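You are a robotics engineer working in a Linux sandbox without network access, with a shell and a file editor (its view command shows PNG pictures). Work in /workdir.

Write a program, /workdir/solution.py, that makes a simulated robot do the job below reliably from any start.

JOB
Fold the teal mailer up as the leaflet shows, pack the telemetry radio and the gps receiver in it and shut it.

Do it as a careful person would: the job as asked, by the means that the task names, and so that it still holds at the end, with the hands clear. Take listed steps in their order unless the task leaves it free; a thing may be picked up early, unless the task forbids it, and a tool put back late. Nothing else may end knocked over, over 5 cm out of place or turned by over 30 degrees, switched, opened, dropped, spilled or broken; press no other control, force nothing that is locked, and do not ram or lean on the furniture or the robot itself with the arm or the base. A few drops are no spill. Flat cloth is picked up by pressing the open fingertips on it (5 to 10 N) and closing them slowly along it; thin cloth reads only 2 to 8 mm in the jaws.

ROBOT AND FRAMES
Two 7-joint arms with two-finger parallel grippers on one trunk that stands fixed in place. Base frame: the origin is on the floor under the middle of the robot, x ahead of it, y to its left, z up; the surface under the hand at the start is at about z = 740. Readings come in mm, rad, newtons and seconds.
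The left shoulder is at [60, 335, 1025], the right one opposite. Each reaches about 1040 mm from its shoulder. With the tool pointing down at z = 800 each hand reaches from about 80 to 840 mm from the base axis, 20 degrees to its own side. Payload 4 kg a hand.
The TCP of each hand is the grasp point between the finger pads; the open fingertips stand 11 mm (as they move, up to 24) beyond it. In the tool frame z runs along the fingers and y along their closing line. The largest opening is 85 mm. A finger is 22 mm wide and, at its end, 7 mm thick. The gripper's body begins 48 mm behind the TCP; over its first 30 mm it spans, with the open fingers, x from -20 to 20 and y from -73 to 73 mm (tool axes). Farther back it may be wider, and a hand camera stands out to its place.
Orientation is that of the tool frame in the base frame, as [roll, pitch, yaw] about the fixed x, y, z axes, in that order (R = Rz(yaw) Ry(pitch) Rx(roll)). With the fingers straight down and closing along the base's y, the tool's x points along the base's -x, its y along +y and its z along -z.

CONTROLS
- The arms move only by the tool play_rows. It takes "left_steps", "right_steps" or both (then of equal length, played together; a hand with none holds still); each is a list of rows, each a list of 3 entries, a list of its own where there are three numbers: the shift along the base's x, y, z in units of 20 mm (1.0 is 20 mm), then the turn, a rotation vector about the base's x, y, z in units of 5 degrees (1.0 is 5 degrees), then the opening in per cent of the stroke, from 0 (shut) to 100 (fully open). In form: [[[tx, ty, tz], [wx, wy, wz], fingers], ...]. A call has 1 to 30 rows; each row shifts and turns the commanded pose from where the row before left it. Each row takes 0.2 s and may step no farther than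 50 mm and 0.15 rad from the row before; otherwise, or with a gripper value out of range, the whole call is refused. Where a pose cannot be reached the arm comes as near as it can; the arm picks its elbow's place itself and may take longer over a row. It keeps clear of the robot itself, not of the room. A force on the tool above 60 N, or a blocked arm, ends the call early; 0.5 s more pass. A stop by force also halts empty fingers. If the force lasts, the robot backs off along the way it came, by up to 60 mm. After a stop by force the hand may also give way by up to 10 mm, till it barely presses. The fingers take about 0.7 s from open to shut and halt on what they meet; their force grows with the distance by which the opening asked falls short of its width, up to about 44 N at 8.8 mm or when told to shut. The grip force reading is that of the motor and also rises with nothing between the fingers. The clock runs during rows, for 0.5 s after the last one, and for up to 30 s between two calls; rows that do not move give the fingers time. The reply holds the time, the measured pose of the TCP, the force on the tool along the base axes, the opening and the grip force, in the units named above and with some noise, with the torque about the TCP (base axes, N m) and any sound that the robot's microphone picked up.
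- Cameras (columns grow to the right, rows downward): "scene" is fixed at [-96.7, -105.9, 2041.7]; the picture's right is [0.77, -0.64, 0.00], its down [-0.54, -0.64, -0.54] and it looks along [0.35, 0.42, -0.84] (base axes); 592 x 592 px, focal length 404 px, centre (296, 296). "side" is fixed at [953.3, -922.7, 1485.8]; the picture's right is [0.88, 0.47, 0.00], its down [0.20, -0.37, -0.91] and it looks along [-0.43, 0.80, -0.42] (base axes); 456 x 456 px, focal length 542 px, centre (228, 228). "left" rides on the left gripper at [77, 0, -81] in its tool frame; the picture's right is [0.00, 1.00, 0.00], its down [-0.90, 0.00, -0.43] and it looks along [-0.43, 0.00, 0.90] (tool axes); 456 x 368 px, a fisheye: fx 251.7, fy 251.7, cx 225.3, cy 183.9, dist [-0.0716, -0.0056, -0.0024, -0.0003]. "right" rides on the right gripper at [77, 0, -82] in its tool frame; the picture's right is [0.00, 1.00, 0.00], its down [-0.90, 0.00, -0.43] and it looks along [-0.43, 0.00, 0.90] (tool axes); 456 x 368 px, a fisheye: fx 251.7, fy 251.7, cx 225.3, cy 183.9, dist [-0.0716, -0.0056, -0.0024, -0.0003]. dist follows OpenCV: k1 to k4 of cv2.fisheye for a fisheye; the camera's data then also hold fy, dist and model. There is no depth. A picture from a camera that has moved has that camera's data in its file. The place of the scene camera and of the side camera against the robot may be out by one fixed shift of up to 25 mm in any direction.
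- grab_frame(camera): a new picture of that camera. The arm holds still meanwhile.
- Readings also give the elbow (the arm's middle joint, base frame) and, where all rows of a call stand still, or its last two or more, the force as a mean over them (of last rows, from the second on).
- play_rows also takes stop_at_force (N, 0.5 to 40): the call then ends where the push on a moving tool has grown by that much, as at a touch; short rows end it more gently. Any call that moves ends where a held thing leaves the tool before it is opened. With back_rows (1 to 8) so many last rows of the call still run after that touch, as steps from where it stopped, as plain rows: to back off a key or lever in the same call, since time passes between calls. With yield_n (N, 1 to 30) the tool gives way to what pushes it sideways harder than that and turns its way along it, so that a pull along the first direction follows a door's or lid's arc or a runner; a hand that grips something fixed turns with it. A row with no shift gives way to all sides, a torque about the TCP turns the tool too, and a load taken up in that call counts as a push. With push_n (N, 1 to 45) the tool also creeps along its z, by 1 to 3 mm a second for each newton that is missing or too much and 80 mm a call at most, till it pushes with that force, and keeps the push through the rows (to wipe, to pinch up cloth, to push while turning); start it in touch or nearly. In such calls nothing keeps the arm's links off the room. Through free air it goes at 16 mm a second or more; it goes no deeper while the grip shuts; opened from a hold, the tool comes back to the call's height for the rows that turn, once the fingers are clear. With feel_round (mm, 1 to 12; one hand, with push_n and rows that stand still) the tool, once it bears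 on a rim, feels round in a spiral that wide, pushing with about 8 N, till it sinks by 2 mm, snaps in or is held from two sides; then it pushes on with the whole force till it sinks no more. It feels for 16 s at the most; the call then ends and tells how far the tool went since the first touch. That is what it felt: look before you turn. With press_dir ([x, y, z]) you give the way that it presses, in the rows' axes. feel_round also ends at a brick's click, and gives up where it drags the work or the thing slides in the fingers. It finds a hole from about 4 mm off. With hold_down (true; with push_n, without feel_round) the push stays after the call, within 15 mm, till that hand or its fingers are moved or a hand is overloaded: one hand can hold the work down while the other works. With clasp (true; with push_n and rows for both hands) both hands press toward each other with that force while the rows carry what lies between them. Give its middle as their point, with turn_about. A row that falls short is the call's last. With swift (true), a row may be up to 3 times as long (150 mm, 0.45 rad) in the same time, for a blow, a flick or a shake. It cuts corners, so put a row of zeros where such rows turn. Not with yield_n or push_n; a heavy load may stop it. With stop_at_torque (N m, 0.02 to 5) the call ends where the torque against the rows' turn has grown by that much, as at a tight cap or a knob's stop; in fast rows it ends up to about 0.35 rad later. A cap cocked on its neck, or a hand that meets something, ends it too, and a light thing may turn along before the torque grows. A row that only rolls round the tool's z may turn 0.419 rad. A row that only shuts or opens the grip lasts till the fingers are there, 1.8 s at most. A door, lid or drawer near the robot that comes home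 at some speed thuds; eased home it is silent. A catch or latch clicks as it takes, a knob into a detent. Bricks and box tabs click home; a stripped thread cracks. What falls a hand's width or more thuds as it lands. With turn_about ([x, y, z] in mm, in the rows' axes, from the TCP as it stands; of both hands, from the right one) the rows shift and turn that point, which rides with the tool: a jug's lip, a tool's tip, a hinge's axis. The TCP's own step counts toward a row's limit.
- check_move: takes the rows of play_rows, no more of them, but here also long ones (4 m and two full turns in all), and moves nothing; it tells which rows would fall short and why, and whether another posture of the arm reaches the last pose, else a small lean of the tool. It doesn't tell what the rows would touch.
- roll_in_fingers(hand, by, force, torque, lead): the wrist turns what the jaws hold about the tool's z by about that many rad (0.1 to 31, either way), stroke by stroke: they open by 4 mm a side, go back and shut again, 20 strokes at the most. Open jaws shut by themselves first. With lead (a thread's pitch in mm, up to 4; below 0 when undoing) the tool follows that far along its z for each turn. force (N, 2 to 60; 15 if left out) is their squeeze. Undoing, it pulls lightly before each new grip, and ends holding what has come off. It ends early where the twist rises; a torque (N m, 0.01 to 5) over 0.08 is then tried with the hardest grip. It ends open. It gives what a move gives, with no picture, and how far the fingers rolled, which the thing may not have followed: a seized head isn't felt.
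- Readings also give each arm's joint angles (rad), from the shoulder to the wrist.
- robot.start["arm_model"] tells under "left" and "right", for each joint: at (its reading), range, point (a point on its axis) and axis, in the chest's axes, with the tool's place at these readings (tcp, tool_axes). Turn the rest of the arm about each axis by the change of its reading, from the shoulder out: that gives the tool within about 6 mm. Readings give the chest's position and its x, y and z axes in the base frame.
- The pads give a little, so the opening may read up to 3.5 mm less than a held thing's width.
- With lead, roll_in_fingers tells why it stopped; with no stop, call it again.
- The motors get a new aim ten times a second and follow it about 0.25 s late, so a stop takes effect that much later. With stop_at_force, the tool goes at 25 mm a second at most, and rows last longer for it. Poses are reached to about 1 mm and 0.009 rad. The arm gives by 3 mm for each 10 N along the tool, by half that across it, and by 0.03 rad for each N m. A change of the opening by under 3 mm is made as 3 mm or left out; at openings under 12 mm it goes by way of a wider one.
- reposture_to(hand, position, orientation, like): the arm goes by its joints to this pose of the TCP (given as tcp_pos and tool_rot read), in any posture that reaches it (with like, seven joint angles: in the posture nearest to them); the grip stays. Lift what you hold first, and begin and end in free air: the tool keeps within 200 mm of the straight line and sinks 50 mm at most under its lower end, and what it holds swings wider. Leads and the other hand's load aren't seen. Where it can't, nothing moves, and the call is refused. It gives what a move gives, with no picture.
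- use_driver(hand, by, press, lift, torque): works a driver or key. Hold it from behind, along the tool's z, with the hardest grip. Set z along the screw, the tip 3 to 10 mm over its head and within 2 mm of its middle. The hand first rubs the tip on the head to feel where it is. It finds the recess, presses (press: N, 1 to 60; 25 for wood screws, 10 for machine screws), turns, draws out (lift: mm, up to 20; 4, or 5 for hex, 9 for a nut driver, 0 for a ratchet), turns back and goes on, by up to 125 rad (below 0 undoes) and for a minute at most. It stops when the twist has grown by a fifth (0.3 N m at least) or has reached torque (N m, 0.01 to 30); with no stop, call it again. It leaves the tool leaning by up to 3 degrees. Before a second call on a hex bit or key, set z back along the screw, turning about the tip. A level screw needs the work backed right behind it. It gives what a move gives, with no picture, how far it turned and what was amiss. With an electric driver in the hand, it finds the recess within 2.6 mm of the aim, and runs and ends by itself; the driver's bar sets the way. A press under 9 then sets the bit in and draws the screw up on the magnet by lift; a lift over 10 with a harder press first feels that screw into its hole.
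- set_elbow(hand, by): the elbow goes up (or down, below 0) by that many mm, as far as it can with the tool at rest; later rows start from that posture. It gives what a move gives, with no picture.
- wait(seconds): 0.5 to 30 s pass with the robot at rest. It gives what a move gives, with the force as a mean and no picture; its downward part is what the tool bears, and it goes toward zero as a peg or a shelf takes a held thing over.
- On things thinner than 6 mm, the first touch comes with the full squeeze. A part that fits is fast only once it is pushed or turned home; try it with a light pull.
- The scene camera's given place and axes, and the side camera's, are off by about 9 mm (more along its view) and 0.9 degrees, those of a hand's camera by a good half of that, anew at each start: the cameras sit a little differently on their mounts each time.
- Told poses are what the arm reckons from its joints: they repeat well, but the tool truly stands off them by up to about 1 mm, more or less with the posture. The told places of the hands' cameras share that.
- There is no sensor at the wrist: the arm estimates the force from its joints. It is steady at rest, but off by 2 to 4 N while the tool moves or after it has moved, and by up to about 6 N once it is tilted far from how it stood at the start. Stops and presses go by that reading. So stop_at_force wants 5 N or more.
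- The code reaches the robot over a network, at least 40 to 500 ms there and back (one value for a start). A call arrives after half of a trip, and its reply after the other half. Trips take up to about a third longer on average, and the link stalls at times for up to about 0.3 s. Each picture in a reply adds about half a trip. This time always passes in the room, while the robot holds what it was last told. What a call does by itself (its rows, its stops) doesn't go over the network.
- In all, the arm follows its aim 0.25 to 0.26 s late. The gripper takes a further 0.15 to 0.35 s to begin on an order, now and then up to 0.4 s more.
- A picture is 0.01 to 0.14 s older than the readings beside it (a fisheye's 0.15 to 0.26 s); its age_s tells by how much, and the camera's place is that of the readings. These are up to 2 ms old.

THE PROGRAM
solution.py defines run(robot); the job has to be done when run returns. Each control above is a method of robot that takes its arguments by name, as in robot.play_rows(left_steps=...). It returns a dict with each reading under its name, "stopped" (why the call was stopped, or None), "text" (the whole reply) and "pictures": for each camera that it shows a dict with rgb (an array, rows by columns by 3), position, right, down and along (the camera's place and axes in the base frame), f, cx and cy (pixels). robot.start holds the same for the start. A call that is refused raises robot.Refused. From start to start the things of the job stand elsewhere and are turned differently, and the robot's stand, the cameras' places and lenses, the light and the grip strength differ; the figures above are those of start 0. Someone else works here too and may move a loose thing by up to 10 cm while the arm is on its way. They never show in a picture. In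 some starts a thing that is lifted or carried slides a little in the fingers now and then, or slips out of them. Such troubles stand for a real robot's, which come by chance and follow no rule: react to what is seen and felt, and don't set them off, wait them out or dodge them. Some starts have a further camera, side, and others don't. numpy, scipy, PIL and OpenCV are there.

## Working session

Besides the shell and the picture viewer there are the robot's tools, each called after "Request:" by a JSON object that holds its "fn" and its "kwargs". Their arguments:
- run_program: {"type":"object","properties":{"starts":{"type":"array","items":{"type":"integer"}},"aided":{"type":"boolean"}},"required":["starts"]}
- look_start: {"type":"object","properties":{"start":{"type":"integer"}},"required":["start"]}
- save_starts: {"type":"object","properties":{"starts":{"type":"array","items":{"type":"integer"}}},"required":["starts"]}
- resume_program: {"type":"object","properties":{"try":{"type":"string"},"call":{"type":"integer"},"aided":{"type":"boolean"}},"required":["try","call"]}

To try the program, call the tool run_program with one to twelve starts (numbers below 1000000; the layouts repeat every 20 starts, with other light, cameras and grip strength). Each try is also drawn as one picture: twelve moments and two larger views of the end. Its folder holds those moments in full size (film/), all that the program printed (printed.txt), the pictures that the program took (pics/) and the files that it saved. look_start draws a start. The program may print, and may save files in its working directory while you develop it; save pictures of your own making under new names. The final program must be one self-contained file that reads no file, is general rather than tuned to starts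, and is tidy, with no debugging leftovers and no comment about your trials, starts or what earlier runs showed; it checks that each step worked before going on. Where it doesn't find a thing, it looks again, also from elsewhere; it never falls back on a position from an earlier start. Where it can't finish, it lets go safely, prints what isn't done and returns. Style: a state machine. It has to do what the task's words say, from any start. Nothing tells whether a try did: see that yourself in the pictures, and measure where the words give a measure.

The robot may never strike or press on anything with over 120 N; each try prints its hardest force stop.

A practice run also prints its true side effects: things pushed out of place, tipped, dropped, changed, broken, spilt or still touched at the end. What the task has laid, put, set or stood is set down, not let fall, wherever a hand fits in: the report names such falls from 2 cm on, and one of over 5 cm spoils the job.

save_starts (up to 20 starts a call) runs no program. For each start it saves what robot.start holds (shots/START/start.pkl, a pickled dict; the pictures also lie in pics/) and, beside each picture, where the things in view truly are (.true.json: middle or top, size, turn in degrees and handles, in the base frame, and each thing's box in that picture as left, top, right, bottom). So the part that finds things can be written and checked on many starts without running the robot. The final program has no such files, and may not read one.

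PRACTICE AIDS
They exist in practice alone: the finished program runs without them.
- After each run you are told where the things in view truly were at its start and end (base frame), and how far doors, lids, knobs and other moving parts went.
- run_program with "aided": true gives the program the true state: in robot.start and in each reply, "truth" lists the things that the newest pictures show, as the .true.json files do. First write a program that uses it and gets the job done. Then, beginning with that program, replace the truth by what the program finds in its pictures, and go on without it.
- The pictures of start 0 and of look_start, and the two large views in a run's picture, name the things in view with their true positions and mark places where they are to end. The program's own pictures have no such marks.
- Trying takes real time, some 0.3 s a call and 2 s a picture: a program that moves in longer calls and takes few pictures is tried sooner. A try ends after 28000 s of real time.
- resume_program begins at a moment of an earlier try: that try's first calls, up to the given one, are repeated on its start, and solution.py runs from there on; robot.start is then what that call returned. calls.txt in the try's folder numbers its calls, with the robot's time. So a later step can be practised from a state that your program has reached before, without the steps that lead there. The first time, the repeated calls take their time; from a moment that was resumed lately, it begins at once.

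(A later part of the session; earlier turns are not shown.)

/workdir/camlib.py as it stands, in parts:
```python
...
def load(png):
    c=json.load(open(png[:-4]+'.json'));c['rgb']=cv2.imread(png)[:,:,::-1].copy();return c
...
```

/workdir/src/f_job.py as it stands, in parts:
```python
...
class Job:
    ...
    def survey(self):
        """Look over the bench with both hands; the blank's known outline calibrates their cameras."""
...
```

```bash
cd /workdir; cat src/f_job.py
```

```text
from e_strokes import *
# ---------------------------------------------------------------- taking hold of the items

HOME = Way((300, 460, 300), stance(camera=-125), STROKE)
HOME_JOINTS = (-0.65, 0.4, -1.05, 1.55, 0.35, 1.4, 2.1)
OVERVIEWS = Way((430, 400, 310), stance(camera=-125), STROKE), Way((170, 370, 310), stance(), STROKE)
INSPECTIONS = (eye(vec(40, 580, 0), stance(15, -90), 350), eye(vec(0, 490, 0), stance(25, -45, -135), 290),
               eye(vec(0, 510, 0), stance(22, 0, 180), 330))
PACKING_LEAN = {RADIO: 12.0, GPS: 19.0}
GRIP_AHEAD = {RADIO: 9.0, GPS: 0.0}


def grip_on(item, camera, lean, rest=0.0):
    """The hand shut on an item, with its camera at a heading and its wrist leant that way."""
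    x, y = placed((GRIP_AHEAD[item.kind], 0), item.pose)
    return standing(x, y, stance(lean, camera, camera), item.kind.width, rest + 3.5)


def opened(way, gap):
    """The same pose of the wrist with another opening."""
    return Way(way.tcp + way.axes[:, 2] * tip_reach(gap), way.axes, gap)


def inward(way, side):
    """How far the camera is turned inward from the way to the shoulder, near which the wrist's roll ends."""
    to_shoulder = heading(SHOULDER * (side, 1, 1) - way.tip)
    return (side * (to_shoulder - heading(way.axes[:, 0])) + 90) % 360 - 90


def hand_balls(way):
    """Centres and radii of balls that roughly fill a hand."""
    balls = [(0, 0, -110, 44), (0, 0, -180, 50), (81, 0, -90, 28)]
    for sign in (1, -1):
        balls += [(0, sign * (way.gap / 2 + 2), 10, 10), (0, sign * (way.gap / 2 + 15), -28, 18), (0, sign * 48, -68, 21)]
    balls = np.array(balls)
    return way.tcp + balls[:, :3] @ way.axes.T, balls[:, 3]


# ---------------------------------------------------------------- the job

class Job:
    """A state machine. After each action the hands look, and what they see decides the next state."""

    def __init__(self, robot):
        self.arms = Arms(robot)
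        self.mounts = {side: np.zeros(6) for side in HAND}
        self.bench = self.shape = self.views = None
        self.lid_side = self.lid_pose = self.wall_pose = None
        self.items, self.packed, self.seated = {}, set(), set()
        self.legs, self.packing_side = [], None
        self.tries = Counter()

    # ------------------------------------------------------------ moving

    def go(self, paths):
        self.arms.play({side: list(path) + list(path[-1:]) for side, path in paths.items()}, free=True)

    def perform(self, side, moves, afresh=True):
        for number, (ways, step, pause) in enumerate(moves):
            self.arms.play({side: [way.on(side).placed(self.shape.pose) for way in ways]}, step, afresh and number == 0)
            if pause:
                self.arms.wait(pause)

    def press(self, ways, newtons):
        """Bear down from poses that just touch, and go on bearing down."""
        self.arms.play({side: [way.by(z=22)] for side, way in ways.items()}, free=True)
        if not self.arms.play({side: [way.by(z=4)] for side, way in ways.items()}, touch=14):
            raise Trouble('something lies under the fingertips')
        idle = {side: self.arms.force(side)[2] for side in ways}
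        depth = dict.fromkeys(ways, 0.45 * newtons)
        for _ in range(3):
            self.arms.play({side: [way.by(z=-depth[side])] * 3 for side, way in ways.items()}, step=4)
            missing = {side: newtons - self.arms.force(side)[2] + idle[side] for side in ways}
            if max(map(abs, missing.values())) < 4:
                break
            depth = {side: min(depth[side] + 0.5 * missing[side], 0.8 * newtons + 2) for side in ways}

    def hold(self, side, way, newtons, come=()):
        self.perform(side, [move(*come, way.by(z=60))])
        self.press({side: way.on(side).placed(self.shape.pose)}, newtons)

    def withdraw(self, *sides):
        """Let go, and draw back along the fingers."""
        paths = {}
        for side in sides:
            aim, now = self.arms.aim[side], self.arms.measured(side)
            eased = aim.by(z=max(now.tip[2] - aim.tip[2], 0) + 3)
            if now.gap > aim.gap + 4:
                eased = opened(eased, min(now.gap + 16, STROKE))
            paths[side] = [eased] * 3 + [eased.by(z=12), eased.by(*(12 * UP - 70 * aim.axes[:, 2]))]
        self.arms.play(paths, step=25, free=True)

    def post(self, side):
        angle = np.clip(self.shape.pose[2], -12, 12) * (abs(self.shape.pose[2]) < 45)
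        return POST.on(side).placed((*placed((0, 15), self.shape.pose), angle))

    def rest(self, *sides):
        self.go({side: [self.post(side)] for side in sides})

    # ------------------------------------------------------------ looking

    def view(self, side):
        return View(self.arms.picture(side), side, self.mounts[side])

    def survey(self):
        """Look over the bench with both hands; the blank's known outline calibrates their cameras."""
        for side in HAND:
            here = self.arms.aim[side]
            try:
                self.go({side: [Way(HOME.on(side).tip, here.axes, STROKE)]})
            except Trouble:
                self.arms.settle(side)
        for side in HAND:
            self.arms.reposture(side, HOME.on(side), HOME_JOINTS)
        views = []
        for way in OVERVIEWS:
            self.go({side: [way.on(side)] for side in HAND})
            views += [self.view(side) for side in HAND]
        self.go({side: [HOME.on(side)] for side in HAND})
        if self.shape is None or self.flat():
            for side in HAND:
                for way in INSPECTIONS:
                    self.go({side: [way.on(side)]})
                    views.append(self.view(side))
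                self.go({side: [HOME.on(side)]})
            fit = search(views[2:], Shape(vec(0, 500, 0), {}), 340, 180)
            fit = refine(views, fit.shape, calibrate=True, reaches=(12, 9, 5, 3, 2, 2))
            if fit.edges < 600 or fit.share < 0.8:
                raise Trouble('the flat mailer is not seen clearly')
            self.shape, self.bench = fit.shape, Bench(views, fit.shape)
            self.find_items(views)
            self.bench.mark_clutter(self.items.values())
            self.lid_side, self.lid_pose = lid_station(self.bench)
            self.wall_pose, self.legs = wall_station(self.bench), []
        else:
            self.shape = search(views, self.shape, 200, 60).shape
            self.find_items(views)

    def find_items(self, views):
        for kind in (RADIO, GPS):
            item = None if kind in self.packed else spot(views, kind, (0, 550), 600, self.bench)
            if item:
                self.items[kind] = item
            else:
                self.items.pop(kind, None)

    def look(self, expected=None, sides=HAND):
        """Measure the mailer's pose, and the creases that have just been worked."""
        self.rest(*sides)
        self.views = [self.view(side) for side in sides]
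        self.shape = measure(self.views, self.shape.bent(expected or {}), list(expected or {}))

    def flat(self):
        return self.shape.angle('back') < 10

    # ------------------------------------------------------------ sliding the mailer

    def off(self, pose):
        """How far the mailer is from a pose, in units of what is tolerated."""
        miss = self.shape.pose - pose
        return max(abs(miss[0]) / 16, abs(miss[1]) / 10, abs(wrap(miss[2])) / 3.5)

    def slide(self):
        """One stroke toward the next pose on the way: two hands drag the card, or one leads a finished wall."""
        start, end = self.shape.pose, self.legs[0]
        pivot = vec(0, 10 * self.flat())
        shift, angle = placed(pivot, end) - placed(pivot, start), wrap(end[2] - start[2])
        if self.flat() and abs(angle) > 50:
            end = poses_between(start, end)
            end = end[int(len(end) * 50 / abs(angle)) - 1]
            shift, angle = placed(pivot, end) - placed(pivot, start), wrap(end[2] - start[2])
        gain = 1.0 if self.seated else 1.12
        count = int(max(np.linalg.norm(shift) / 12, abs(angle) / 6)) + 3
        shares = gain * np.linspace(0, 1, count + 1)
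        if self.seated:
            side = min(self.seated)
            self.perform(side, pinch_wall())
            way = self.arms.aim[side].placed(inverse(start))
            self.arms.play({side: [way.placed(start + k * vec(*shift, angle)) for k in shares]})
            self.withdraw(side)
        else:
            radius, across = (105, -angle / 2) if self.flat() else (125, start[2])
            paths = {}
            for side in HAND:
                spots = [placed((side * radius, 0), (*(placed(pivot, start) + k * shift), across + k * angle)) for k in shares]
                axes = stance(camera=-90 - 20 * side)
                paths[side] = [standing(x, y, axes) for x, y in spots]
            self.go({side: [path[0].by(side * 40, 0, 110)] for side, path in paths.items()})
            self.press({side: path[0] for side, path in paths.items()}, 14)
            self.arms.play({side: [way.by(z=self.arms.aim[side].tip[2] - CARD) for way in path]
                            for side, path in paths.items()})
            self.withdraw(*HAND)
        self.shape = Shape(vec(*(placed(pivot, start) + shift - placed(pivot, (0, 0, end[2]))), end[2]), self.shape.angles)
        self.look()

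    # ------------------------------------------------------------ folding

    def dwell(self, seconds):
        return min(seconds * self.tries[self.state], 20)

    def hold_floor(self, side, newtons, y):
        axes = stance(28)
        self.hold(side, standing(55, y, axes), newtons, come=[Way((130, -10, 140), axes)])

    def bend_tuck(self):
        side = self.lid_side
        self.hold(-side, standing(0, 135, stance(25, -90), STROKE), 32)
        self.perform(side, lift_tuck())
        self.withdraw(-side)
        self.look({'tuck': 19})

    def raise_lid(self):
        side, axes = self.lid_side, stance(45, 0, 180)
        self.hold(-side, standing(141, -23, axes, 43), 25, come=[Way((200, -25, 90), axes, 43)])
        self.perform(side, fold_back(self.dwell(6)))
        self.withdraw(-side)
        self.look({'back': 84, 'lid': 3, 'tuck': 19})

    def raise_front(self):
        self.hold_floor(RIGHT, 32, 8)
        self.perform(LEFT, fold_front(self.dwell(6)))
        self.withdraw(RIGHT)
        self.look({'front': 82})

    def bend_inner(self, side):
        axes = stance(46)
        self.hold(-side, standing(-100, 0, axes), 32, come=[Way((60, -10, 150), axes), Way((-60, -5, 100), axes)])
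        self.perform(side, lift_side())
        self.withdraw(-side)
        self.look({('inner', side): 19})

    def steady(self, side):
        """Keep the mailer in place with this hand while the other works on the other side."""
        if side in self.seated:
            self.perform(side, pinch_wall())
        else:
            self.hold_floor(side, 25, -8)

    def fold_ears(self, side):
        self.steady(-side)
        for end in ('back', 'front'):
            self.perform(side, fold_ear(self.shape.angles, end, self.dwell(4)))
        self.withdraw(-side)
        sag = 0 if self.seated else 12
        self.look({('back ear', side): 92, ('front ear', side): 96,
                   'back': self.shape.angle('back') - sag, 'front': self.shape.angle('front') - sag})

    def right_walls(self, side):
        self.steady(-side)
        top = 92 + 4 * self.tries[self.state]
        if self.shape.angle('back') < 81:
            self.perform(side, right_back(self.shape.angles, top))
        if self.shape.angle('front') < 81:
            self.perform(side, right_front(self.shape.angles, top))
        self.withdraw(-side)
        self.look({'back': 83, 'front': 83, 'lid': 3})

    def roll_wall(self, side):
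        self.steady(-side)
        self.arms.heard = ''
        self.perform(side, roll_side() + seat_side(27))
        self.withdraw(-side)
        if self.arms.heard.count('click') >= 2:
            self.seated.add(side)
        self.shape = self.shape.bent({('top', side): 90, ('inner', side): 90, ('front ear', side): 90,
                                      ('back ear', side): 90})
        self.look({('outer', side): 90, 'back': 89, 'front': 89, 'lid': 3})

    # ------------------------------------------------------------ carrying

    def awkwardness(self, way, side, kind):
        """Zero for a pose that the arm takes easily, with the open hand clear of everything else."""
        centres, radii = hand_balls(opened(way, kind.width + 24))
        points = np.concatenate([hull[1] for hull in self.shape.points(HULLS)])
        points = points[points[:, 2] > 6]
        gaps = [on_grid(self.bench.clear, centres) + 0.4 * centres[:, 2] - radii - 10]
        if len(points):
            gaps.append(np.linalg.norm(centres[:, None] - points, axis=-1).min(axis=1) - radii - 5)
        gaps += [np.hypot(np.maximum(item.distance(centres[:, :2]), 0), np.maximum(centres[:, 2] - ITEM_HEIGHT, 0))
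                 - radii for item in self.items.values() if item.kind is not kind]
        return (max(0, -np.min(gaps)) + max(strain(way, side), strain(way.by(z=60), side))
                + max(0, abs(inward(way, side) - 97) - 92))

    def best_grip(self, item, side, leans):
        cameras = item.pose[2] + vec(0, 180) if item.kind is RADIO else np.arange(-180, 180, 15)

        def cost(choice):
            way = grip_on(item, *choice)
            return self.awkwardness(way, side, item.kind) + 0.01 * abs(inward(way, side) - 40) + 0.01 * abs(choice[1])

        return min(((camera, lean) for camera in cameras for lean in leans), key=cost)

    def side_of(self, item):
        return RIGHT if item.pose[0] > self.shape.pose[0] else LEFT

    def pick(self, kind, side, leans):
        """Hover until the item lies where it is thought to, then grip it. Returns the camera's heading and the lean."""
        for _ in range(5):
            item = self.items[kind]
            camera, lean = self.best_grip(item, side, leans)
            grip = grip_on(item, camera, lean)
            ready = opened(grip, kind.width + 24)
            if self.arms.aim[side].tip[2] > 120:
                self.go({side: [opened(ready, STROKE).by(z=130)]})
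            self.go({side: [opened(ready, STROKE).by(z=55)]})
            seen = spot([self.view(side)], kind, item.pose, 140, self.bench)
            if seen is None:
                del self.items[kind]
                raise Trouble(f'the {kind.name} is not where it was')
            self.items[kind] = seen
            if np.linalg.norm(seen.pose[:2] - item.pose[:2]) < 12 and abs(wrap(seen.pose[2] - item.pose[2])) < 15:
                break
        else:
            raise Trouble(f'the {kind.name} does not lie still')
        camera += wrap(seen.pose[2] - item.pose[2])
        grip = grip_on(seen, camera, lean)
        ready = opened(grip, kind.width + 24)
        self.arms.play({side: [ready.by(z=22)]})
        if not self.arms.play({side: [ready]}, touch=12):
            raise Trouble(f'a finger comes down on something at the {kind.name}')
        self.arms.play({side: [opened(grip, kind.width - 10)] * 3})
        if abs(self.arms.width(side) - kind.width + 1) > 5:
            raise Trouble(f'the {kind.name} is not between the fingers')
        return camera, lean

    def carry(self, kind, side, path):
        """Take what is held through poses of its grip, set it down at the last and let go."""
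        path = [opened(way, kind.width - 10) for way in path]
        held = self.arms.play({side: path[:-1] + [path[-1].by(z=10)]}, step=25, carrying=True)
        if not held or self.arms.width(side) < kind.width - 6:
            del self.items[kind]
            raise Trouble(f'the {kind.name} has slipped out of the fingers')
        self.arms.play({side: [path[-1].by(z=-0.5)]}, touch=9)
        free = opened(self.arms.aim[side], kind.width + 7)
        self.arms.play({side: [free] * 3})
        self.arms.play({side: [free.by(z=25), free.by(z=100)]}, step=25, free=True)

    def room(self):
        stations = [self.lid_pose] * self.flat() + [self.wall_pose]
        legs = self.legs + [self.wall_pose] if self.flat() else self.legs
        return elbow_room(self.shape, legs, stations)

    @staticmethod
    def room_round(item, room):
        return float(np.min(room[item.distance(GRID) < CELL], initial=99))

    def park(self, kind):
        """Set an item down out of the way, where and how it can be taken for packing."""
        side = self.side_of(self.items[kind])
        camera, lean = self.pick(kind, side, (0, 12, 24, -12))
        item, room = self.items[kind], self.room()
        spare = np.minimum.reduce([room - 30, self.bench.inland - 38, self.bench.clear - 75]
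                                  + [other.distance(GRID) - 90 for other in self.items.values() if other is not item])
        span = np.linalg.norm(GRID - SHOULDER[:2] * (side, 1), axis=-1)
        costs = (6 * np.maximum(20 - spare, 0) + 3 * np.maximum(np.abs(span - 500) - 150, 0)
                 + 0.3 * np.linalg.norm(GRID - item.pose[:2], axis=-1))[::3, ::3]
        options = []
        for index in np.argsort(costs, axis=None)[:40]:
            place = GRID[::3, ::3].reshape(-1, 2)[index]
            blocked = shortfall(self.bench.clear, np.linspace(item.pose[:2], place, 20)[3:], 55)
            for angle in (20, 50, 80):
                toward = heading(SHOULDER[:2] * (side, 1) - place) - side * angle
                moved = Item(kind, vec(*place, wrap(item.pose[2] + toward - camera)))
                faults = (blocked + max(0, 5 - self.room_round(moved, room)) + max(0, 8 - self.room_round(moved, self.bench.inland))
                          + sum(self.awkwardness(grip_on(moved, toward, a), side, kind) for a in (lean, PACKING_LEAN[kind])))
                options.append((costs.flat[index] + 6 * faults + 0.05 * abs(wrap(toward - camera)), toward, moved))
        _, toward, moved = min(options, key=lambda option: option[0])
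        start, end = grip_on(item, camera, lean), grip_on(moved, toward, lean)
        self.carry(kind, side, [start.by(z=19), end.by(z=19), end])
        self.items[kind] = moved._replace(pose=moved.pose * (1, 1, kind is RADIO))
        self.look()

    def pack(self, kind):
        side = self.side_of(self.items[kind])
        camera, lean = self.pick(kind, side, (PACKING_LEAN[kind],))
        item = self.items[kind]
        if kind is RADIO:
            self.packing_side = side
            berth = standing(25.5, 3 + 3 * cosd(camera - item.pose[2]), stance(lean, -124, -124), kind.width, CARD + 3.5)
            berth = berth.on(side)
        else:
            berth = standing(26, 14, stance(lean, -125, -125), kind.width, CARD + 3.5).on(-self.packing_side)
        beside = Way((side * 230, -10, berth.tip[2] + 16), berth.axes, kind.width)
        path = [beside, beside.by(-side * 70, 0, 0), beside.by(-side * 70, 0, 54), berth.by(z=70), berth]
        self.carry(kind, side, [grip_on(item, camera, lean).by(z=19)] + [way.placed(self.shape.pose) for way in path])
        self.look()
        views = [view for view in self.views if view.side * berth.tip[0] < 0]
        seen = spot(views, kind, self.shape.pose, 90, self.bench, CARD)
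        if seen is None:
            del self.items[kind]
            raise Trouble(f'the {kind.name} is not seen in the mailer')
        self.items[kind] = seen
        self.packed.add(kind)

    # ------------------------------------------------------------ shutting

    def hold_inside(self, side):
        way = standing(38, -29, stance(5)) if side != self.packing_side else standing(-34, -30, stance(18))
        self.hold(side, way, 30, come=[way.by(60, 0, 140), way.by(z=100)])

    def hold_corner(self, side):
        way = standing(89.5, -32, stance(42, -85), height=WALL_TOP)
        self.hold(side, way, 26, come=[way.by(70, -30, 100)])

    def fold_first_wing(self):
        side = self.packing_side
        self.hold_inside(-side)
        self.perform(side, fold_wing(self.shape.angles, self.dwell(4)) + leave_wing(self.shape.angles))
        self.withdraw(-side)
        self.look({('wing', side): 102})

    def fold_wing_and_tuck(self):
        """The hand that folds the second wing keeps its pinch, so that the lid stands while the tuck flap is bent."""
        side, angles = -self.packing_side, self.shape.angles
        self.hold_inside(-side)
        self.perform(side, fold_wing(angles, self.dwell(2)))
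        self.arms.play({side: [self.arms.aim[side].by(z=-4)]})
        self.withdraw(-side)
        self.perform(-side, fold_tuck(angles, self.dwell(2)))
        self.hold_corner(-side)
        self.perform(side, leave_wing(angles), afresh=False)
        self.withdraw(-side)
        self.look({('wing', side): 102, 'tuck': 57, 'lid': 3})

    def shut_lid(self):
        side = LEFT
        self.hold_corner(-side)
        self.perform(side, lower_lid(self.shape.angles))
        self.withdraw(-side)
        self.rest(-side)
        self.perform(side, press_lid(self.shape.angles), afresh=False)
        self.shape = self.shape.bent({'tuck': 90, ('wing', LEFT): 92, ('wing', RIGHT): 92})
        self.look({'lid': 90})

    # ------------------------------------------------------------ the states

    def next_step(self):
        """The first step of the leaflet that is not seen to be done."""
        angle = self.shape.angle
        steps = [(('bend_tuck',), angle('tuck') > 11 or not self.flat()), (('raise_lid',), angle('back') > 60),
                 (('raise_front',), angle('front') > 60)]
        steps += [(('bend_inner', side), angle(('inner', side)) > 11) for side in (RIGHT, LEFT)]
        for side in (LEFT, RIGHT):
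            steps += [(('fold_ears', side), min(angle((end + ' ear', side)) for end in ('front', 'back')) > 60),
                      (('right_walls', side), self.seated or min(angle('front'), angle('back')) > 79),
                      (('roll_wall', side), side in self.seated)]
        steps += [(('pack', kind), kind in self.packed) for kind in (RADIO, GPS)]
        if len(self.packed) == 2:
            steps += [(('fold_first_wing',), angle(('wing', self.packing_side)) > 85),
                      (('fold_wing_and_tuck',), angle(('wing', -self.packing_side)) > 85 and angle('tuck') > 40),
                      (('shut_lid',), angle('lid') > 86)]
        return next((step for step, done in steps if not done), None)

    def decide(self):
        if self.bench is None or len(self.items) < 2:
            return 'survey',
        step = self.next_step()
        if step is None:
            return None
        station = self.lid_pose if self.flat() else self.wall_pose
        while self.legs and self.off(self.legs[0]) < (1 if len(self.legs) == 1 else 2):
            self.legs.pop(0)
        if not self.legs and self.off(station) > (1.2 if self.flat() else 2):
            self.legs = route(self.bench, self.shape, station)
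        room = self.room()
        for kind, item in self.items.items():
            if kind not in self.packed and self.tries['park', kind] < 3:
                side = self.side_of(item)
                grip = grip_on(item, *self.best_grip(item, side, (PACKING_LEAN[kind],)))
                if self.room_round(item, room) < 0 or step == ('pack', kind) and self.awkwardness(grip, side, kind) > 0:
                    return 'park', kind
        return ('slide',) if self.legs else step

    def recover(self):
        for side in HAND:
            try:
                self.withdraw(side)
                self.go({side: [self.arms.aim[side].by(z=max(0, 250 - self.arms.aim[side].tip[2]))]})
            except Trouble:
                self.arms.settle(side)

    def run(self):
        self.state = 'survey',
        while self.state:
            self.tries[self.state] += 1
            if self.tries[self.state] > (24 if self.state == ('slide',) else 4):
                print('Not done:', self.state)
                return
            try:
                getattr(self, self.state[0])(*self.state[1:])
                self.state = self.decide()
            except Trouble as trouble:
                print(f'{self.state[0]}: {trouble}')
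                self.recover()
                self.state = 'survey',


def run(robot):
    Job(robot).run()
```

```bash
cd /workdir; cat dev/dry2.py dev/vt.py dev/geo.py; ls runs | tail -5; ls runs/$(ls runs | tail -1)
```

```text
"""dry run: reach and clearance of free moves. usage: dry2.py start [x y heading of wall station]"""
import sys; sys.path.insert(0,'/workdir/dev')
from vt import *
import f_job; from f_job import *
import geo
G={'front':'F','back':'B','lid':'LID','tuck':'T'}
for s,S in((1,'R'),(-1,'L')): G.update({(a,s):S+b for a,b in(('front ear','FE'),('back ear','BE'),('outer','O'),('top','T'),('inner','I'),('wing','W'))})
ST=pickle.load(open('/workdir/shots/5/start.pkl','rb'))
class DA(Arms):
    def __init__(s):
        s.state=ST; s.heard=''; s.arm={k:geo.Arm(ST,HAND[k]) for k in HAND}; s.q={k:np.array(HOME_JOINTS) for k in HAND}; s.aim={k:HOME.on(k) for k in HAND}; s.log=[]; s.rows_n=0; s.calls=0
    def measured(s,k): return s.aim[k]
    def settle(s,k): pass
    def wait(s,t): s.rows_n+=5*t; s.calls+=1
    def width(s,k): return s.aim[k].gap+9
    def force(s,k): return vec(0,0,0)
    def play(s,paths,step=40.,free=False,carrying=False,touch=None):
        pl={k:s.rows(s.aim[k],p,step) for k,p in paths.items()}; s.heard+='click'; n=max(map(len,pl.values())); s.rows_n+=n; s.calls+=1
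        for i in range(n):
            for k,p in pl.items():
                w=s.aim[k]=p[min(i,len(p)-1)][1]; a=s.arm[k]; s.q[k],e=a.ik(BENCH_AXES@w.tcp+BENCH_ORIGIN,BENCH_AXES@w.axes,s.q[k]); m=np.minimum(s.q[k]-a.rng[:,0],a.rng[:,1]-s.q[k])
                s.log.append((k,dict(s.aim),step,e,m,s.calls))
        return True
class DJ(Job):
    def __init__(s,st):
        s.arms=DA(); a=s.arms; Arms.__init__,old=(lambda *a:None),Arms.__init__; Job.__init__(s,None); s.arms=a; s.st=st
    def survey(s):
        V,M,d=survey(s.st); s.shape=refine(V,Shape(true_pose(d['truth'],{}),{}),calibrate=True).shape; s.bench=Bench(V,s.shape); s.find_items(V); s.bench.mark_clutter(s.items.values())
        s.lid_side,s.lid_pose=lid_station(s.bench); s.wall_pose=wall_station(s.bench)
        if len(sys.argv)>2: s.wall_pose=vec(*map(float,sys.argv[2:5]))
        print('start',s.shape.pose,'lid',s.lid_side,s.lid_pose,'wall',s.wall_pose,[i.pose for i in s.items.values()])
    def view(s,k): return None
    def look(s,e=None,sides=HAND): s.rest(*sides); s.views=[]; s.shape=s.shape.bent(e or {})
    def press(s,ways,N): s.arms.play({k:[w.by(z=22),w.by(z=1)] for k,w in ways.items()},step=39)
    def decide(s):
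        r=Job.decide(s); s.report(); s.before=s.shape; return r
    def report(s):
        out={}; b=getattr(s,'before',s.shape); sts=[(sh,np.vstack([p[p[:,2]>4] for p in geo.panel_pts({G[k]:v for k,v in sh.angles.items()}).values()]+[[[0,0,-500]]])) for sh in(b,s.shape)]
        def note(key,v,t):
            if key not in out or v<out[key][0]: out[key]=(v,t)
        for k,aim,step,e,m,c in s.arms.log:
            w=aim[k].placed(inverse(b.pose)); t='%s(%d,%d,%d)'%(HAND[k][0],*w.tip)
            if e>1e-3: note((k,'UNREACH j%d'%(m.argmin()+1)),-e*300,t)
            elif m.min()<.08: note((k,'j%d'%(m.argmin()+1)),m.min(),t)
            if FAST: continue
            H=geo.place(*w); o=aim[-k].placed(inverse(b.pose))
            if np.linalg.norm(o.tip-w.tip)<330:
                d=geo.hh(H,geo.place(*o))
                if d[0]<12: note((k,'HAND'),d[0],t+d[1]+'/'+d[2])
            if step>=25:
                d=max(geo.dist(geo.place(*aim[k].placed(inverse(sh.pose))),P) for sh,P in sts)
                if d[0]<5.5: note((k,'card '+d[1][:-1]),d[0]-1.35,t)
        if out or s.state[0] in('park',): print(' ',s.state[0],*[getattr(a,'name',a) for a in s.state[1:]],*['| %s %.1f %s'%(k[1],*v) for k,v in out.items()],*([s.items[s.state[1]].pose] if s.state[0]=='park' else []))
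        s.arms.log=[]
import os; FAST=os.environ.get('FAST')
f_job.spot0=spot
def fake(views,kind,*a): return spot(views,kind,*a) if len(views)>2 else J.items[kind]
f_job.spot=fake
J=DJ(int(sys.argv[1])); J.run(); print('slides',J.tries['slide',],'time',J.arms.rows_n*.2+J.arms.calls*.8,'calls',J.arms.calls)
import sys,pickle,glob,time; sys.path.insert(0,'/workdir/src')
from c_sight import *
np.set_printoptions(precision=1,suppress=True,linewidth=200)
NAMES={'front wall':'front','back wall':'back','lid':'lid','tuck flap':'tuck'}
for s,n in HAND.items(): NAMES.update({f'{n} {a}':(b,s) for a,b in (('lid wing','wing'),('front ear','front ear'),('back ear','back ear'),('outer wall','outer'),('wall top','top'),('inner wall','inner'))})
NAMES={'teal mailer '+k:v for k,v in NAMES.items()}
def things(t):
    t=t or []
    return {x['name']:x for x in (t.get('things',[]) if isinstance(t,dict) else t)}
def bench(p): return (np.array(p,float)-BENCH_ORIGIN)@BENCH_AXES
def true_angles(T): return {NAMES[k]:v['now'] for k,v in T.items() if k in NAMES}
def true_pose(last,A):
    F=fold(A); P=[];Q=[]
    for k,v in last.items():
        n=NAMES.get(k)
        if n in('front','back') or (isinstance(n,tuple) and n[0] in('outer','top','inner')):
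            pn=PANELS[n]; R,t=F[pn.parent]; P.append((R@vec(*pn.hinge,1.35)+t)[:2]); Q.append(bench(v['pivot'])[:2])
    m=last.get('teal mailer')
    if m is None: return None
    c=bench(m['centre'])[:2]; yaw=m['yaw']+90
    if len(P)>=4:
        P=np.array(P+[(0,0)]);Q=np.array(Q+[c]);a=P-P.mean(0);b=Q-Q.mean(0); yaw=np.degrees(np.arctan2((a[:,0]*b[:,1]-a[:,1]*b[:,0]).sum(),(a*b).sum())); c=Q.mean(0)-placed(P.mean(0),(0,0,yaw))
    return vec(*c,wrap(yaw))
def survey(s):
    d=pickle.load(open(sorted(glob.glob(f'/workdir/runs/*_start{s}/survey.pkl'))[-1],'rb')); M={k:np.zeros(6) for k in HAND}
    return [View(v['pic'],v['side'],M[v['side']]) for v in d['views']],M,d
"""offline geometry: panels, hands, arms (mailer frame, z=0 table)"""
import numpy as np, cv2, pickle
from scipy.spatial.transform import Rotation as Rot
from xlib import unit,frame,ext,rot
ZH=1.35
def mir(P): return [(-x,y) for x,y in P][::-1]
PAN={'FL':(None,None,None,[(-88.3,-54),(88.3,-54),(88.3,54),(-88.3,54)]),
 'F':('FL',(0,-54),(-1,0,0),[(-85,-112.5),(85,-112.5),(85,-54),(-85,-54)]),
 'B':('FL',(0,54),(1,0,0),[(-85,54),(85,54),(85,113),(-85,113)]),
 'LID':('B',(0,113),(1,0,0),[(-77,113),(77,113),(77,217.5),(-77,217.5)]),
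 'T':('LID',(0,217.5),(1,0,0),[(-72,217.5),(72,217.5),(72,250),(66,264),(52,270),(-52,270),(-66,264),(-72,250)])}
for n,s in (('R',1),('L',-1)):
    m=(lambda P:P) if s>0 else mir; ax=(0,-s,0)
    PAN[n+'FE']=('F',(85*s,0),ax,m([(85,-111),(110,-111),(133,-96),(133,-57),(85,-57)]))
    PAN[n+'BE']=('B',(85*s,0),ax,m([(85,57),(133,57),(133,96),(110,111),(85,111)]))
    PAN[n+'O']=('FL',(88.3*s,0),ax,m([(88.3,-55),(147.3,-55),(147.3,55),(88.3,55)]))
    PAN[n+'T']=(n+'O',(147.3*s,0),ax,m([(147.3,-52),(154.2,-52),(154.2,52),(147.3,52)]))
    PAN[n+'I']=(n+'T',(154.2*s,0),ax,m([(154.2,-50),(211,-47),(211,47),(154.2,50)]))
    PAN[n+'W']=('LID',(77*s,0),ax,m([(77,117),(100,125),(118,141),(127,160),(127,196),(105,207),(77,211)]))
def pose(A):
    out={'FL':(np.eye(3),np.zeros(3))}
    for n,(par,p,ax,_) in PAN.items():
        if par is None: continue
        R0,t0=out[par]; R=rot(ax,A.get(n,0)); p=np.array([*p,ZH]); out[n]=(R0@R,t0+R0@(p-R@p))
    return out
def fill(P,d=4):
    P=np.array(P,float); pts=[]
    for a,b in zip(P,np.roll(P,-1,0)): k=int(np.linalg.norm(b-a)/2)+1; pts+=list(a+(b-a)*np.arange(k)[:,None]/k)
    c=P.astype(np.float32)
    pts+=[(x,y) for x in np.arange(P[:,0].min(),P[:,0].max(),d) for y in np.arange(P[:,1].min(),P[:,1].max(),d) if cv2.pointPolygonTest(c,(float(x),float(y)),False)>0]
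    pts=np.array(pts); return np.column_stack([pts,np.full(len(pts),ZH)])
PTS={n:fill(v[3]) for n,v in PAN.items()}
def panel_pts(A): return {n:PTS[n]@R.T+t for n,(R,t) in pose(A).items()}
def pt(A,n,xy,dz=0): R,t=pose(A)[n]; return R@np.array([*xy,ZH+dz])+t
def link(a,b,hx,r):
    a=np.array([0,*a],float); b=np.array([0,*b],float); return ('b',(a+b)/2,frame(b-a,[1,0,0]),np.array([hx,r,np.linalg.norm(b-a)/2+r*0.7]))
def hand(w):
    t=ext(w); h=w/2; I=np.eye(3); S={}
    for s,n in ((1,'+'),(-1,'-')):
        S['pad'+n]=('b',np.array([0,s*(h+3.6),t-18.7]),I,np.array([11,3.6,18.7]))
        S['back'+n]=link((s*(h+6),t-12),(s*(h+9),t-40),8,3.5)
        S['kn'+n]=link((s*(h+8),t-43),(s*(h+25),t-53),14,6)
        S['in'+n]=link((s*(h+8),t-44),(s*12.7,-76),19.5,5.5)
        S['out'+n]=link((s*(h+25),t-53),(s*(56+w/85*10),-66-w/85*14),14,6.5)
    S['palm']=('b',np.array([0,0,-63.]),I,np.array([20,22,15.]))
    S['drv']=('b',np.array([0,0,-80.]),I,np.array([12,60,8.]))
    S['body']=('c',np.array([0,0,-110.]),I,np.array([42,32.]))
    S['wrist']=('c',np.array([0,0,-240.]),I,np.array([47,98.]))
    S['cam']=('b',np.array([81,0,-90.]),rot([0,1,0],-25),np.array([21,22,13.]))
    S['brk']=('b',np.array([55,0,-118.]),I,np.array([22,12,12.]))
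    S['bump']=('b',np.array([58,0,-178.]),I,np.array([24,46,24.]))
    return S
def sdf(sh,P):
    k,c,R,h=sh; q=(P-c)@R
    d=np.abs(q)-h if k=='b' else np.column_stack([np.hypot(q[:,0],q[:,1])-h[0],np.abs(q[:,2])-h[1]])
    return np.linalg.norm(np.maximum(d,0),axis=1)+np.minimum(d.max(1),0)
def surf(sh,d=9):
    k,c,R,h=sh
    if k=='b':
        g=[np.linspace(-a,a,int(2*a/d)+2) for a in h]; P=np.array(np.meshgrid(*g)).reshape(3,-1).T; P=P[(np.abs(np.abs(P)-h)<1e-6).any(1)]
    else:
        a,z=np.meshgrid(np.linspace(0,6.283,24),np.linspace(-h[1],h[1],int(h[1]/d)+2)); P=np.column_stack([h[0]*np.cos(a.ravel()),h[0]*np.sin(a.ravel()),z.ravel()])
    return P@R.T+c
def place(tip,R,w):
    p=np.asarray(tip,float)-R[:,2]*ext(w); return {n:(k,p+R@c,R@Q,h) for n,(k,c,Q,h) in hand(w).items()}
def dist(H,P,skip=()):
    return min((float(sdf(s,P).min()),n) for n,s in H.items() if n not in skip)
def hh(H1,H2):
    return min((*dist(H1,surf(s)),n) for n,s in H2.items())
def low(H,skip=('pad+','pad-')): return min((float(surf(s)[:,2].min()),n) for n,s in H.items() if n not in skip)
def report(H,A,other=None,lim=10):
    out=[]
    for n,P in panel_pts(A).items():
        d,part=dist(H,P); d-=ZH
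        if d<lim: out.append(f'{n}:{part}{d:.1f}')
    z,n=low(H)
    if z<lim: out.append(f'table:{n}{z:.1f}')
    if other is not None: d,a,b=hh(H,other); out.append(f'HAND {a}/{b} {d:.0f}')
    return ' '.join(out)
def draw(A,Hs,az=-60,el=25,size=360,span=520,c=(0,30,80)):
    a,e=np.radians([az,el]); v=np.array([np.cos(a)*np.cos(e),np.sin(a)*np.cos(e),np.sin(e)]); r=unit(np.cross([0,0,1],v)); u=np.cross(v,r)
    img=np.full((size,size,3),255,np.uint8); zb=np.full((size,size),-1e9); s=size/span
    def poly(P,col):
        P=np.asarray(P)-c; q=np.column_stack([size/2+P@r*s,size/2-P@u*s]); n=np.cross(P[1]-P[0],P[2]-P[0]); n/=np.linalg.norm(n)+1e-9
        m=np.zeros((size,size),np.uint8); qi=np.round(q).astype(np.int32); cv2.fillPoly(m,[qi],1); cv2.polylines(m,[qi],True,2)
        y,x=np.nonzero(m)
        if abs(n@v)<0.03: z=np.full(len(x),(P@v).mean())
        else: z=np.clip((n@P[0]-(x-size/2)/s*(n@r)-(size/2-y)/s*(n@u))/(n@v),(P@v).min(),(P@v).max())
        z=z+(m[y,x]==2)*0.7; k=z>zb[y,x]; zb[y[k],x[k]]=z[k]; img[y[k],x[k]]=np.where((m[y[k],x[k]]==2)[:,None],np.array(col)*0.35,np.array(col)*(0.6+0.4*abs(n@v)))
    for n,(R,t) in pose(A).items(): poly([R@np.array([*p,ZH])+t for p in PAN[n][3]],(190,190,60))
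    for H,col in zip(Hs,((120,120,240),(240,160,140))):
        for k,cc,R,h in H.values():
            if k=='b':
                for i in range(3):
                    j,l=(i+1)%3,(i+2)%3
                    for sg in (-1,1): poly([cc+R[:,i]*h[i]*sg+R[:,j]*h[j]*p+R[:,l]*h[l]*q for p,q in((1,1),(1,-1),(-1,-1),(-1,1))],col)
            else:
                ring=[R@np.array([np.cos(t),np.sin(t),0])*h[0] for t in np.linspace(0,6.283,11)]; z=R[:,2]*h[1]
                for p,q in zip(ring,ring[1:]): poly([cc+p+z,cc+q+z,cc+q-z,cc+p-z],col)
                for sg in(-1,1): poly([cc+p+sg*z for p in ring[:-1]],col)
    return img
class Arm:
    def __init__(s,start,h):
        m=start['arm_model'][h]; s.q0=np.array(m['at']); s.rng=np.array(m['range']); s.P=np.array(m['point'])+start['chest position']; s.A=np.array(m['axis']); s.A/=np.linalg.norm(s.A,axis=1)[:,None]
        s.tcp=np.array(m['tcp'])+start['chest position']; s.R=Rot.from_matrix(np.array(m['tool_axes']).T).as_matrix()
    def fk(s,q):
        R=np.eye(3); t=np.zeros(3); P=[]; A=[]; Rs=Rot.from_rotvec(s.A*(q-s.q0)[:,None]).as_matrix()
        for p,a,Q in zip(s.P,s.A,Rs): P.append(R@p+t); A.append(R@a); t=t+R@(p-Q@p); R=R@Q
        return R@s.tcp+t,R@s.R,np.array(P),np.array(A)
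    def ik(s,p,R,q,it=60):
        q=q.copy(); mid=s.rng.mean(1); half=(s.rng[:,1]-s.rng[:,0])/2
        for i in range(it):
            c,C,P,A=s.fk(q); e=np.r_[(p-c)/300,Rot.from_matrix(R@C.T).as_rotvec()]
            if np.abs(e).max()<3e-4 and i>2: break
            J=np.vstack([np.cross(A,c-P).T/300,A.T]); Ji=J.T@np.linalg.inv(J@J.T+1e-3*np.eye(6)); u=(q-mid)/half
            dq=Ji@e+(np.eye(7)-Ji@J)@(-0.3*np.sign(u)*np.maximum(np.abs(u)-0.8,0))
            q=np.clip(q+dq*min(1,0.3/(np.abs(dq).max()+1e-9)),s.rng[:,0],s.rng[:,1])
        return q,np.abs(e).max()
028_start8
028_start9
029_start5
030_start12
030_start18
calls.txt
film
film.png
log.txt
pics
printed.txt
solution.py
survey.pkl
```

View /workdir/start0/pics/000_scene.png

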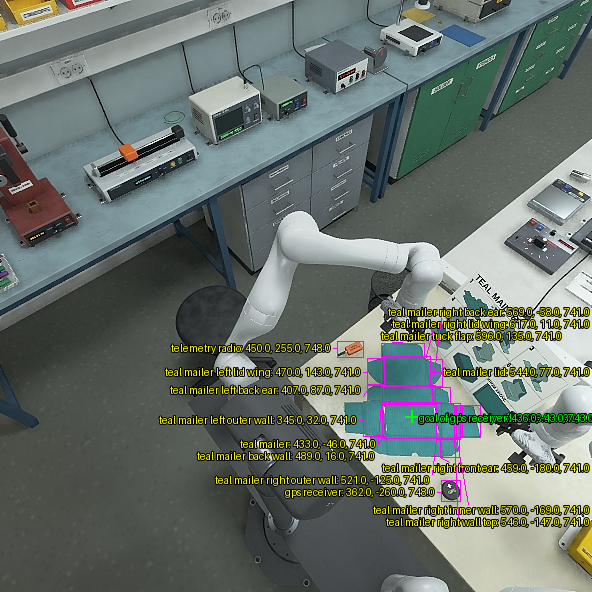

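```bash
cd /workdir; ls runs; ls v | head -80; cat dev/xlib.py | head -60
```

```text
002_start0
003_start5
004_start5
005_start5
006_start5
007_start5
008_start5
009_start5
010_start5
011_start5
012_start25
012_start45
012_start5
012_start9
013_start5
014_start5
015_start5
016_start5
017_start5
018_start5
019_start5
020_start5
021_start5
022_start5
023_start5
024_start5
025_start5
026_start5
027_start5
028_start0
028_start1
028_start2
028_start3
028_start4
028_start5
028_start6
028_start7
028_start8
028_start9
029_start5
030_start12
030_start18
a.png
b.png
h0.png
m.py
m2.py
mean.npy
pk.py
scenes0.png
scenes1.png
t1.py
t2.py
t3.py
t4.py
"""experiment helpers (aided)"""
import numpy as np, pickle, os, cv2, time
from scipy.spatial.transform import Rotation as Rot
np.set_printoptions(precision=1,suppress=True,linewidth=220)
def unit(v): v=np.asarray(v,float); return v/np.linalg.norm(v)
def frame(z,x):
    z=unit(z); x=np.asarray(x,float); x=unit(x-z*(x@z)); return np.column_stack([x,np.cross(z,x),z])
def ext(w): return -33+np.sqrt(57.49**2-(w/2-5.7)**2)
def rot(ax,deg): return Rot.from_rotvec(unit(ax)*np.radians(deg)).as_matrix()
SH={'teal mailer '+k:v for k,v in {'front wall':'F','back wall':'B','lid':'LID','tuck flap':'T','left lid wing':'LW','right lid wing':'RW','left front ear':'LFE','right front ear':'RFE','left back ear':'LBE','right back ear':'RBE','left outer wall':'LO','right outer wall':'RO','left wall top':'LT','right wall top':'RT','left inner wall':'LI','right inner wall':'RI'}.items()}
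def ii(v): return '('+','.join('%d'%round(a) for a in v)+')'
class X:
    def __init__(s,robot):
        s.robot=robot; s.r=robot.start; s.n=0; s.T={}; s.cmd={}; s.g={}; s.pics=[]; s.f=open('log.txt','w')
        for h in ('left','right'): s.sync(h); s.g[h]=min(85,round(s.r[h+'_width']))
        s.truth(s.r)
    def sync(s,h): s.cmd[h]=s.meas(h)
    def meas(s,h): return np.array(s.r[h+'_tcp_pos']),Rot.from_euler('xyz',s.r[h+'_tool_rot']).as_matrix()
    def truth(s,r):
        t=r.get('truth') or []
        if isinstance(t,dict): t=t.get('things',[])
        s.last={x['name']:x for x in t}; s.T.update(s.last)
    def setM(s,c=None,yaw=None):
        m=s.T['teal mailer']; c=m['centre'] if c is None else c; yaw=m['yaw'] if yaw is None else yaw
        import geo
        A={SH[k]:v['now'] for k,v in s.T.items() if k in SH}; P=[]; Q=[]; PO=geo.pose(A)
        for k,v in s.last.items():
            if k in SH and SH[k] in ('LO','RO','LT','RT','LI','RI','F','B'):
                par,p,_,_=geo.PAN[SH[k]]; R,t=PO[par]; P.append((R@np.array([*p,1.35])+t)[:2]); Q.append(v['pivot'][:2])
        if len(P)>=3:
            P=np.array(P); Q=np.array(Q); a=P-P.mean(0); b=Q-Q.mean(0); yaw=np.degrees(np.arctan2((a[:,0]*b[:,1]-a[:,1]*b[:,0]).sum(),(a*b).sum())); c=Q.mean(0)-rot([0,0,1],yaw)[:2,:2]@P.mean(0)
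        s.o=np.array([c[0],c[1],740.]); s.M=rot([0,0,1],yaw)
    def W(s,p): return s.o+s.M@np.asarray(p,float)
    def tipM(s,h):
        p,R=s.meas(h); return (p+R[:,2]*ext(s.r[h+'_width'])-s.o)@s.M
    def ang(s):
        m=s.last.get('teal mailer')
        return ' '.join(f"{SH[k]}={v['now']:.0f}" for k,v in sorted(s.last.items()) if k in SH and s.changed(k,v['now']))+(" |d%.0f,%.0f,%.0f y%.0f t%d"%(*((m['centre']-s.o)@s.M-[0,0,1]),m['yaw']-np.degrees(np.arctan2(s.M[1,0],s.M[0,0])),m['tilt']) if m else '')
    def changed(s,k,v):
        d=s.__dict__.setdefault('shown',{})
        if abs(d.get(k,0)-v)<1.2: return False
        d[k]=v; return True
    def full(s): s.shown={}
    def now(s,n): return [s.T[k]['now'] for k in SH if SH[k]==n and k in s.T][0]
    def call(s,name,**k):
        r=getattr(s.robot,name)(**k); s.n+=1; s.truth(r)
        if 'left_tcp_pos' in r: s.r=r
        return r
    def log(s,tag,h):
        r=s.r; extra=[l for l in r['text'].split('\n') if not l.startswith(('time_s','left_','right_','chest','left joints','right joints','head pan','stops so far'))]
        print(f"#{s.n} {tag} {h[0]} p{ii(s.tipM(h))} e{ii((s.meas(h)[0]-s.cmd[h][0])@s.M)} F{ii(np.array(r[h+'_contact_force'])@s.M)} w{r[h+'_width']:.0f} {s.ang()} {[e[:110] for e in extra] or ''}",file=s.f,flush=True)
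    def rows(s,h,wps,step,turn):
        p0,R0=s.cmd[h]; g0=s.g[h]; out=[]
        for p,R,g in wps:
            d=p-p0; w=Rot.from_matrix(R@R0.T).as_rotvec()
            n=max(1,int(np.ceil(max(np.linalg.norm(d)/step,np.linalg.norm(w)/turn))))
            q=np.round(np.outer(np.arange(n+1)/n,d),1)
            out+=[[list(e/20),list(np.degrees(w)/n/5),float(np.clip(g/0.85,0,100))] for e in np.diff(q,axis=0)]; p0,R0,g0=p0+q[-1],R,g
        s.cmd[h]=(p0,R0); s.g[h]=g0
        return out
```

```bash
cd /workdir; head -12 runs/029_start5/calls.txt | cut -c1-200; ls runs/029_start5/pics | head; python3 - <<'E'
import pickle
d=pickle.load(open('/workdir/runs/030_start18/survey.pkl','rb'))
T=d['truth']; print(T.keys())
for k in ('teal mailer','teal mailer lid','gps receiver','telemetry radio'): print(T.get(k))
print(d['views'][0]['state']['text'])
E
```

```text
1 1.4 s play_rows
2 4.3 s play_rows
3 5.7 s play_rows
4 7.5 s play_rows
5 8.4 s play_rows
6 9.6 s play_rows
7 11.1 s play_rows
8 12.9 s play_rows
9 13.7 s play_rows
10 14.5 s play_rows
11 15.7 s play_rows
12 17.3 s play_rows
000_left.json
000_left.png
000_right.json
000_right.png
000_scene.json
000_scene.png
000_side.json
000_side.png
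dict_keys(['teal mailer', 'telemetry radio', 'teal mailer inside', 'gps receiver', 'teal mailer left lid wing', 'teal mailer left back ear', 'teal mailer left inner wall', 'teal mailer left wall top', 'teal mailer left outer wall', 'teal mailer lid', 'teal mailer tuck flap', 'teal mailer back wall', 'teal mailer left front ear', 'teal mailer right inner wall', 'teal mailer right wall top', 'teal mailer front wall', 'teal mailer right back ear', 'teal mailer right lid wing', 'teal mailer right outer wall', 'leaflet', 'teal mailer right front ear'])
{'name': 'teal mailer', 'centre': [336.0, 109.0, 741.0], 'size': [176.0, 108.0, 3.0], 'yaw': -67.0, 'tilt': 0, 'foot_top_z': [740.0, 743.0]}
{'name': 'teal mailer lid', 'centre': [488.0, 174.0, 741.0], 'moves': 'turns', 'axis': [0.39, -0.92, 0.0], 'pivot': [439.0, 153.0, 741.0], 'now': -0.0, 'shut_open': [90.0, 0.0]}
{'name': 'gps receiver', 'centre': [549.0, -101.0, 748.0], 'size': [52.0, 52.0, 16.0], 'yaw': 52.0, 'tilt': 0, 'foot_top_z': [740.0, 756.0]}
{'name': 'telemetry radio', 'centre': [403.0, 397.0, 748.0], 'size': [95.0, 32.0, 16.0], 'yaw': 40.0, 'tilt': 0, 'foot_top_z': [740.0, 756.0]}
time_s: 22.8
left_tcp_pos: [400.1, 430.2, 1061.2]
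left_tool_rot: [-3.136, 0.004, -2.533]
left_contact_force: [-1.5, 0.6, 1.4]
left_moment: [0.03, -0.13, 0.0]
left_width: 85.1
left_finger_force: 0.1
left_joint angles: [-1.175, 0.253, -1.1, 1.665, 0.227, 1.36, 2.573]
left_elbow: [90.1, 426.0, 1433.7]
right_tcp_pos: [399.4, -430.2, 1061.6]
right_tool_rot: [-3.138, -0.002, 2.529]
right_contact_force: [0.3, 0.6, -0.2]
right_moment: [-0.13, 0.11, 0.19]
right_width: 85.1
right_finger_force: 0.0
right_joint angles: [-1.15, 0.251, -1.077, 1.66, 0.227, 1.368, 2.569]
right_elbow: [92.0, -423.9, 1433.9]
left joints allow a turn about the tool's z of: [1.396, -5.76]
right joints allow a turn about the tool's z of: [5.76, -1.396]
chest position: [0.0, 0.1, 1024.7]
chest axes: [[1.0, 0.0, 0.0], [0.0, 1.0, 0.0], [0.0, 0.0, 1.0]]
```

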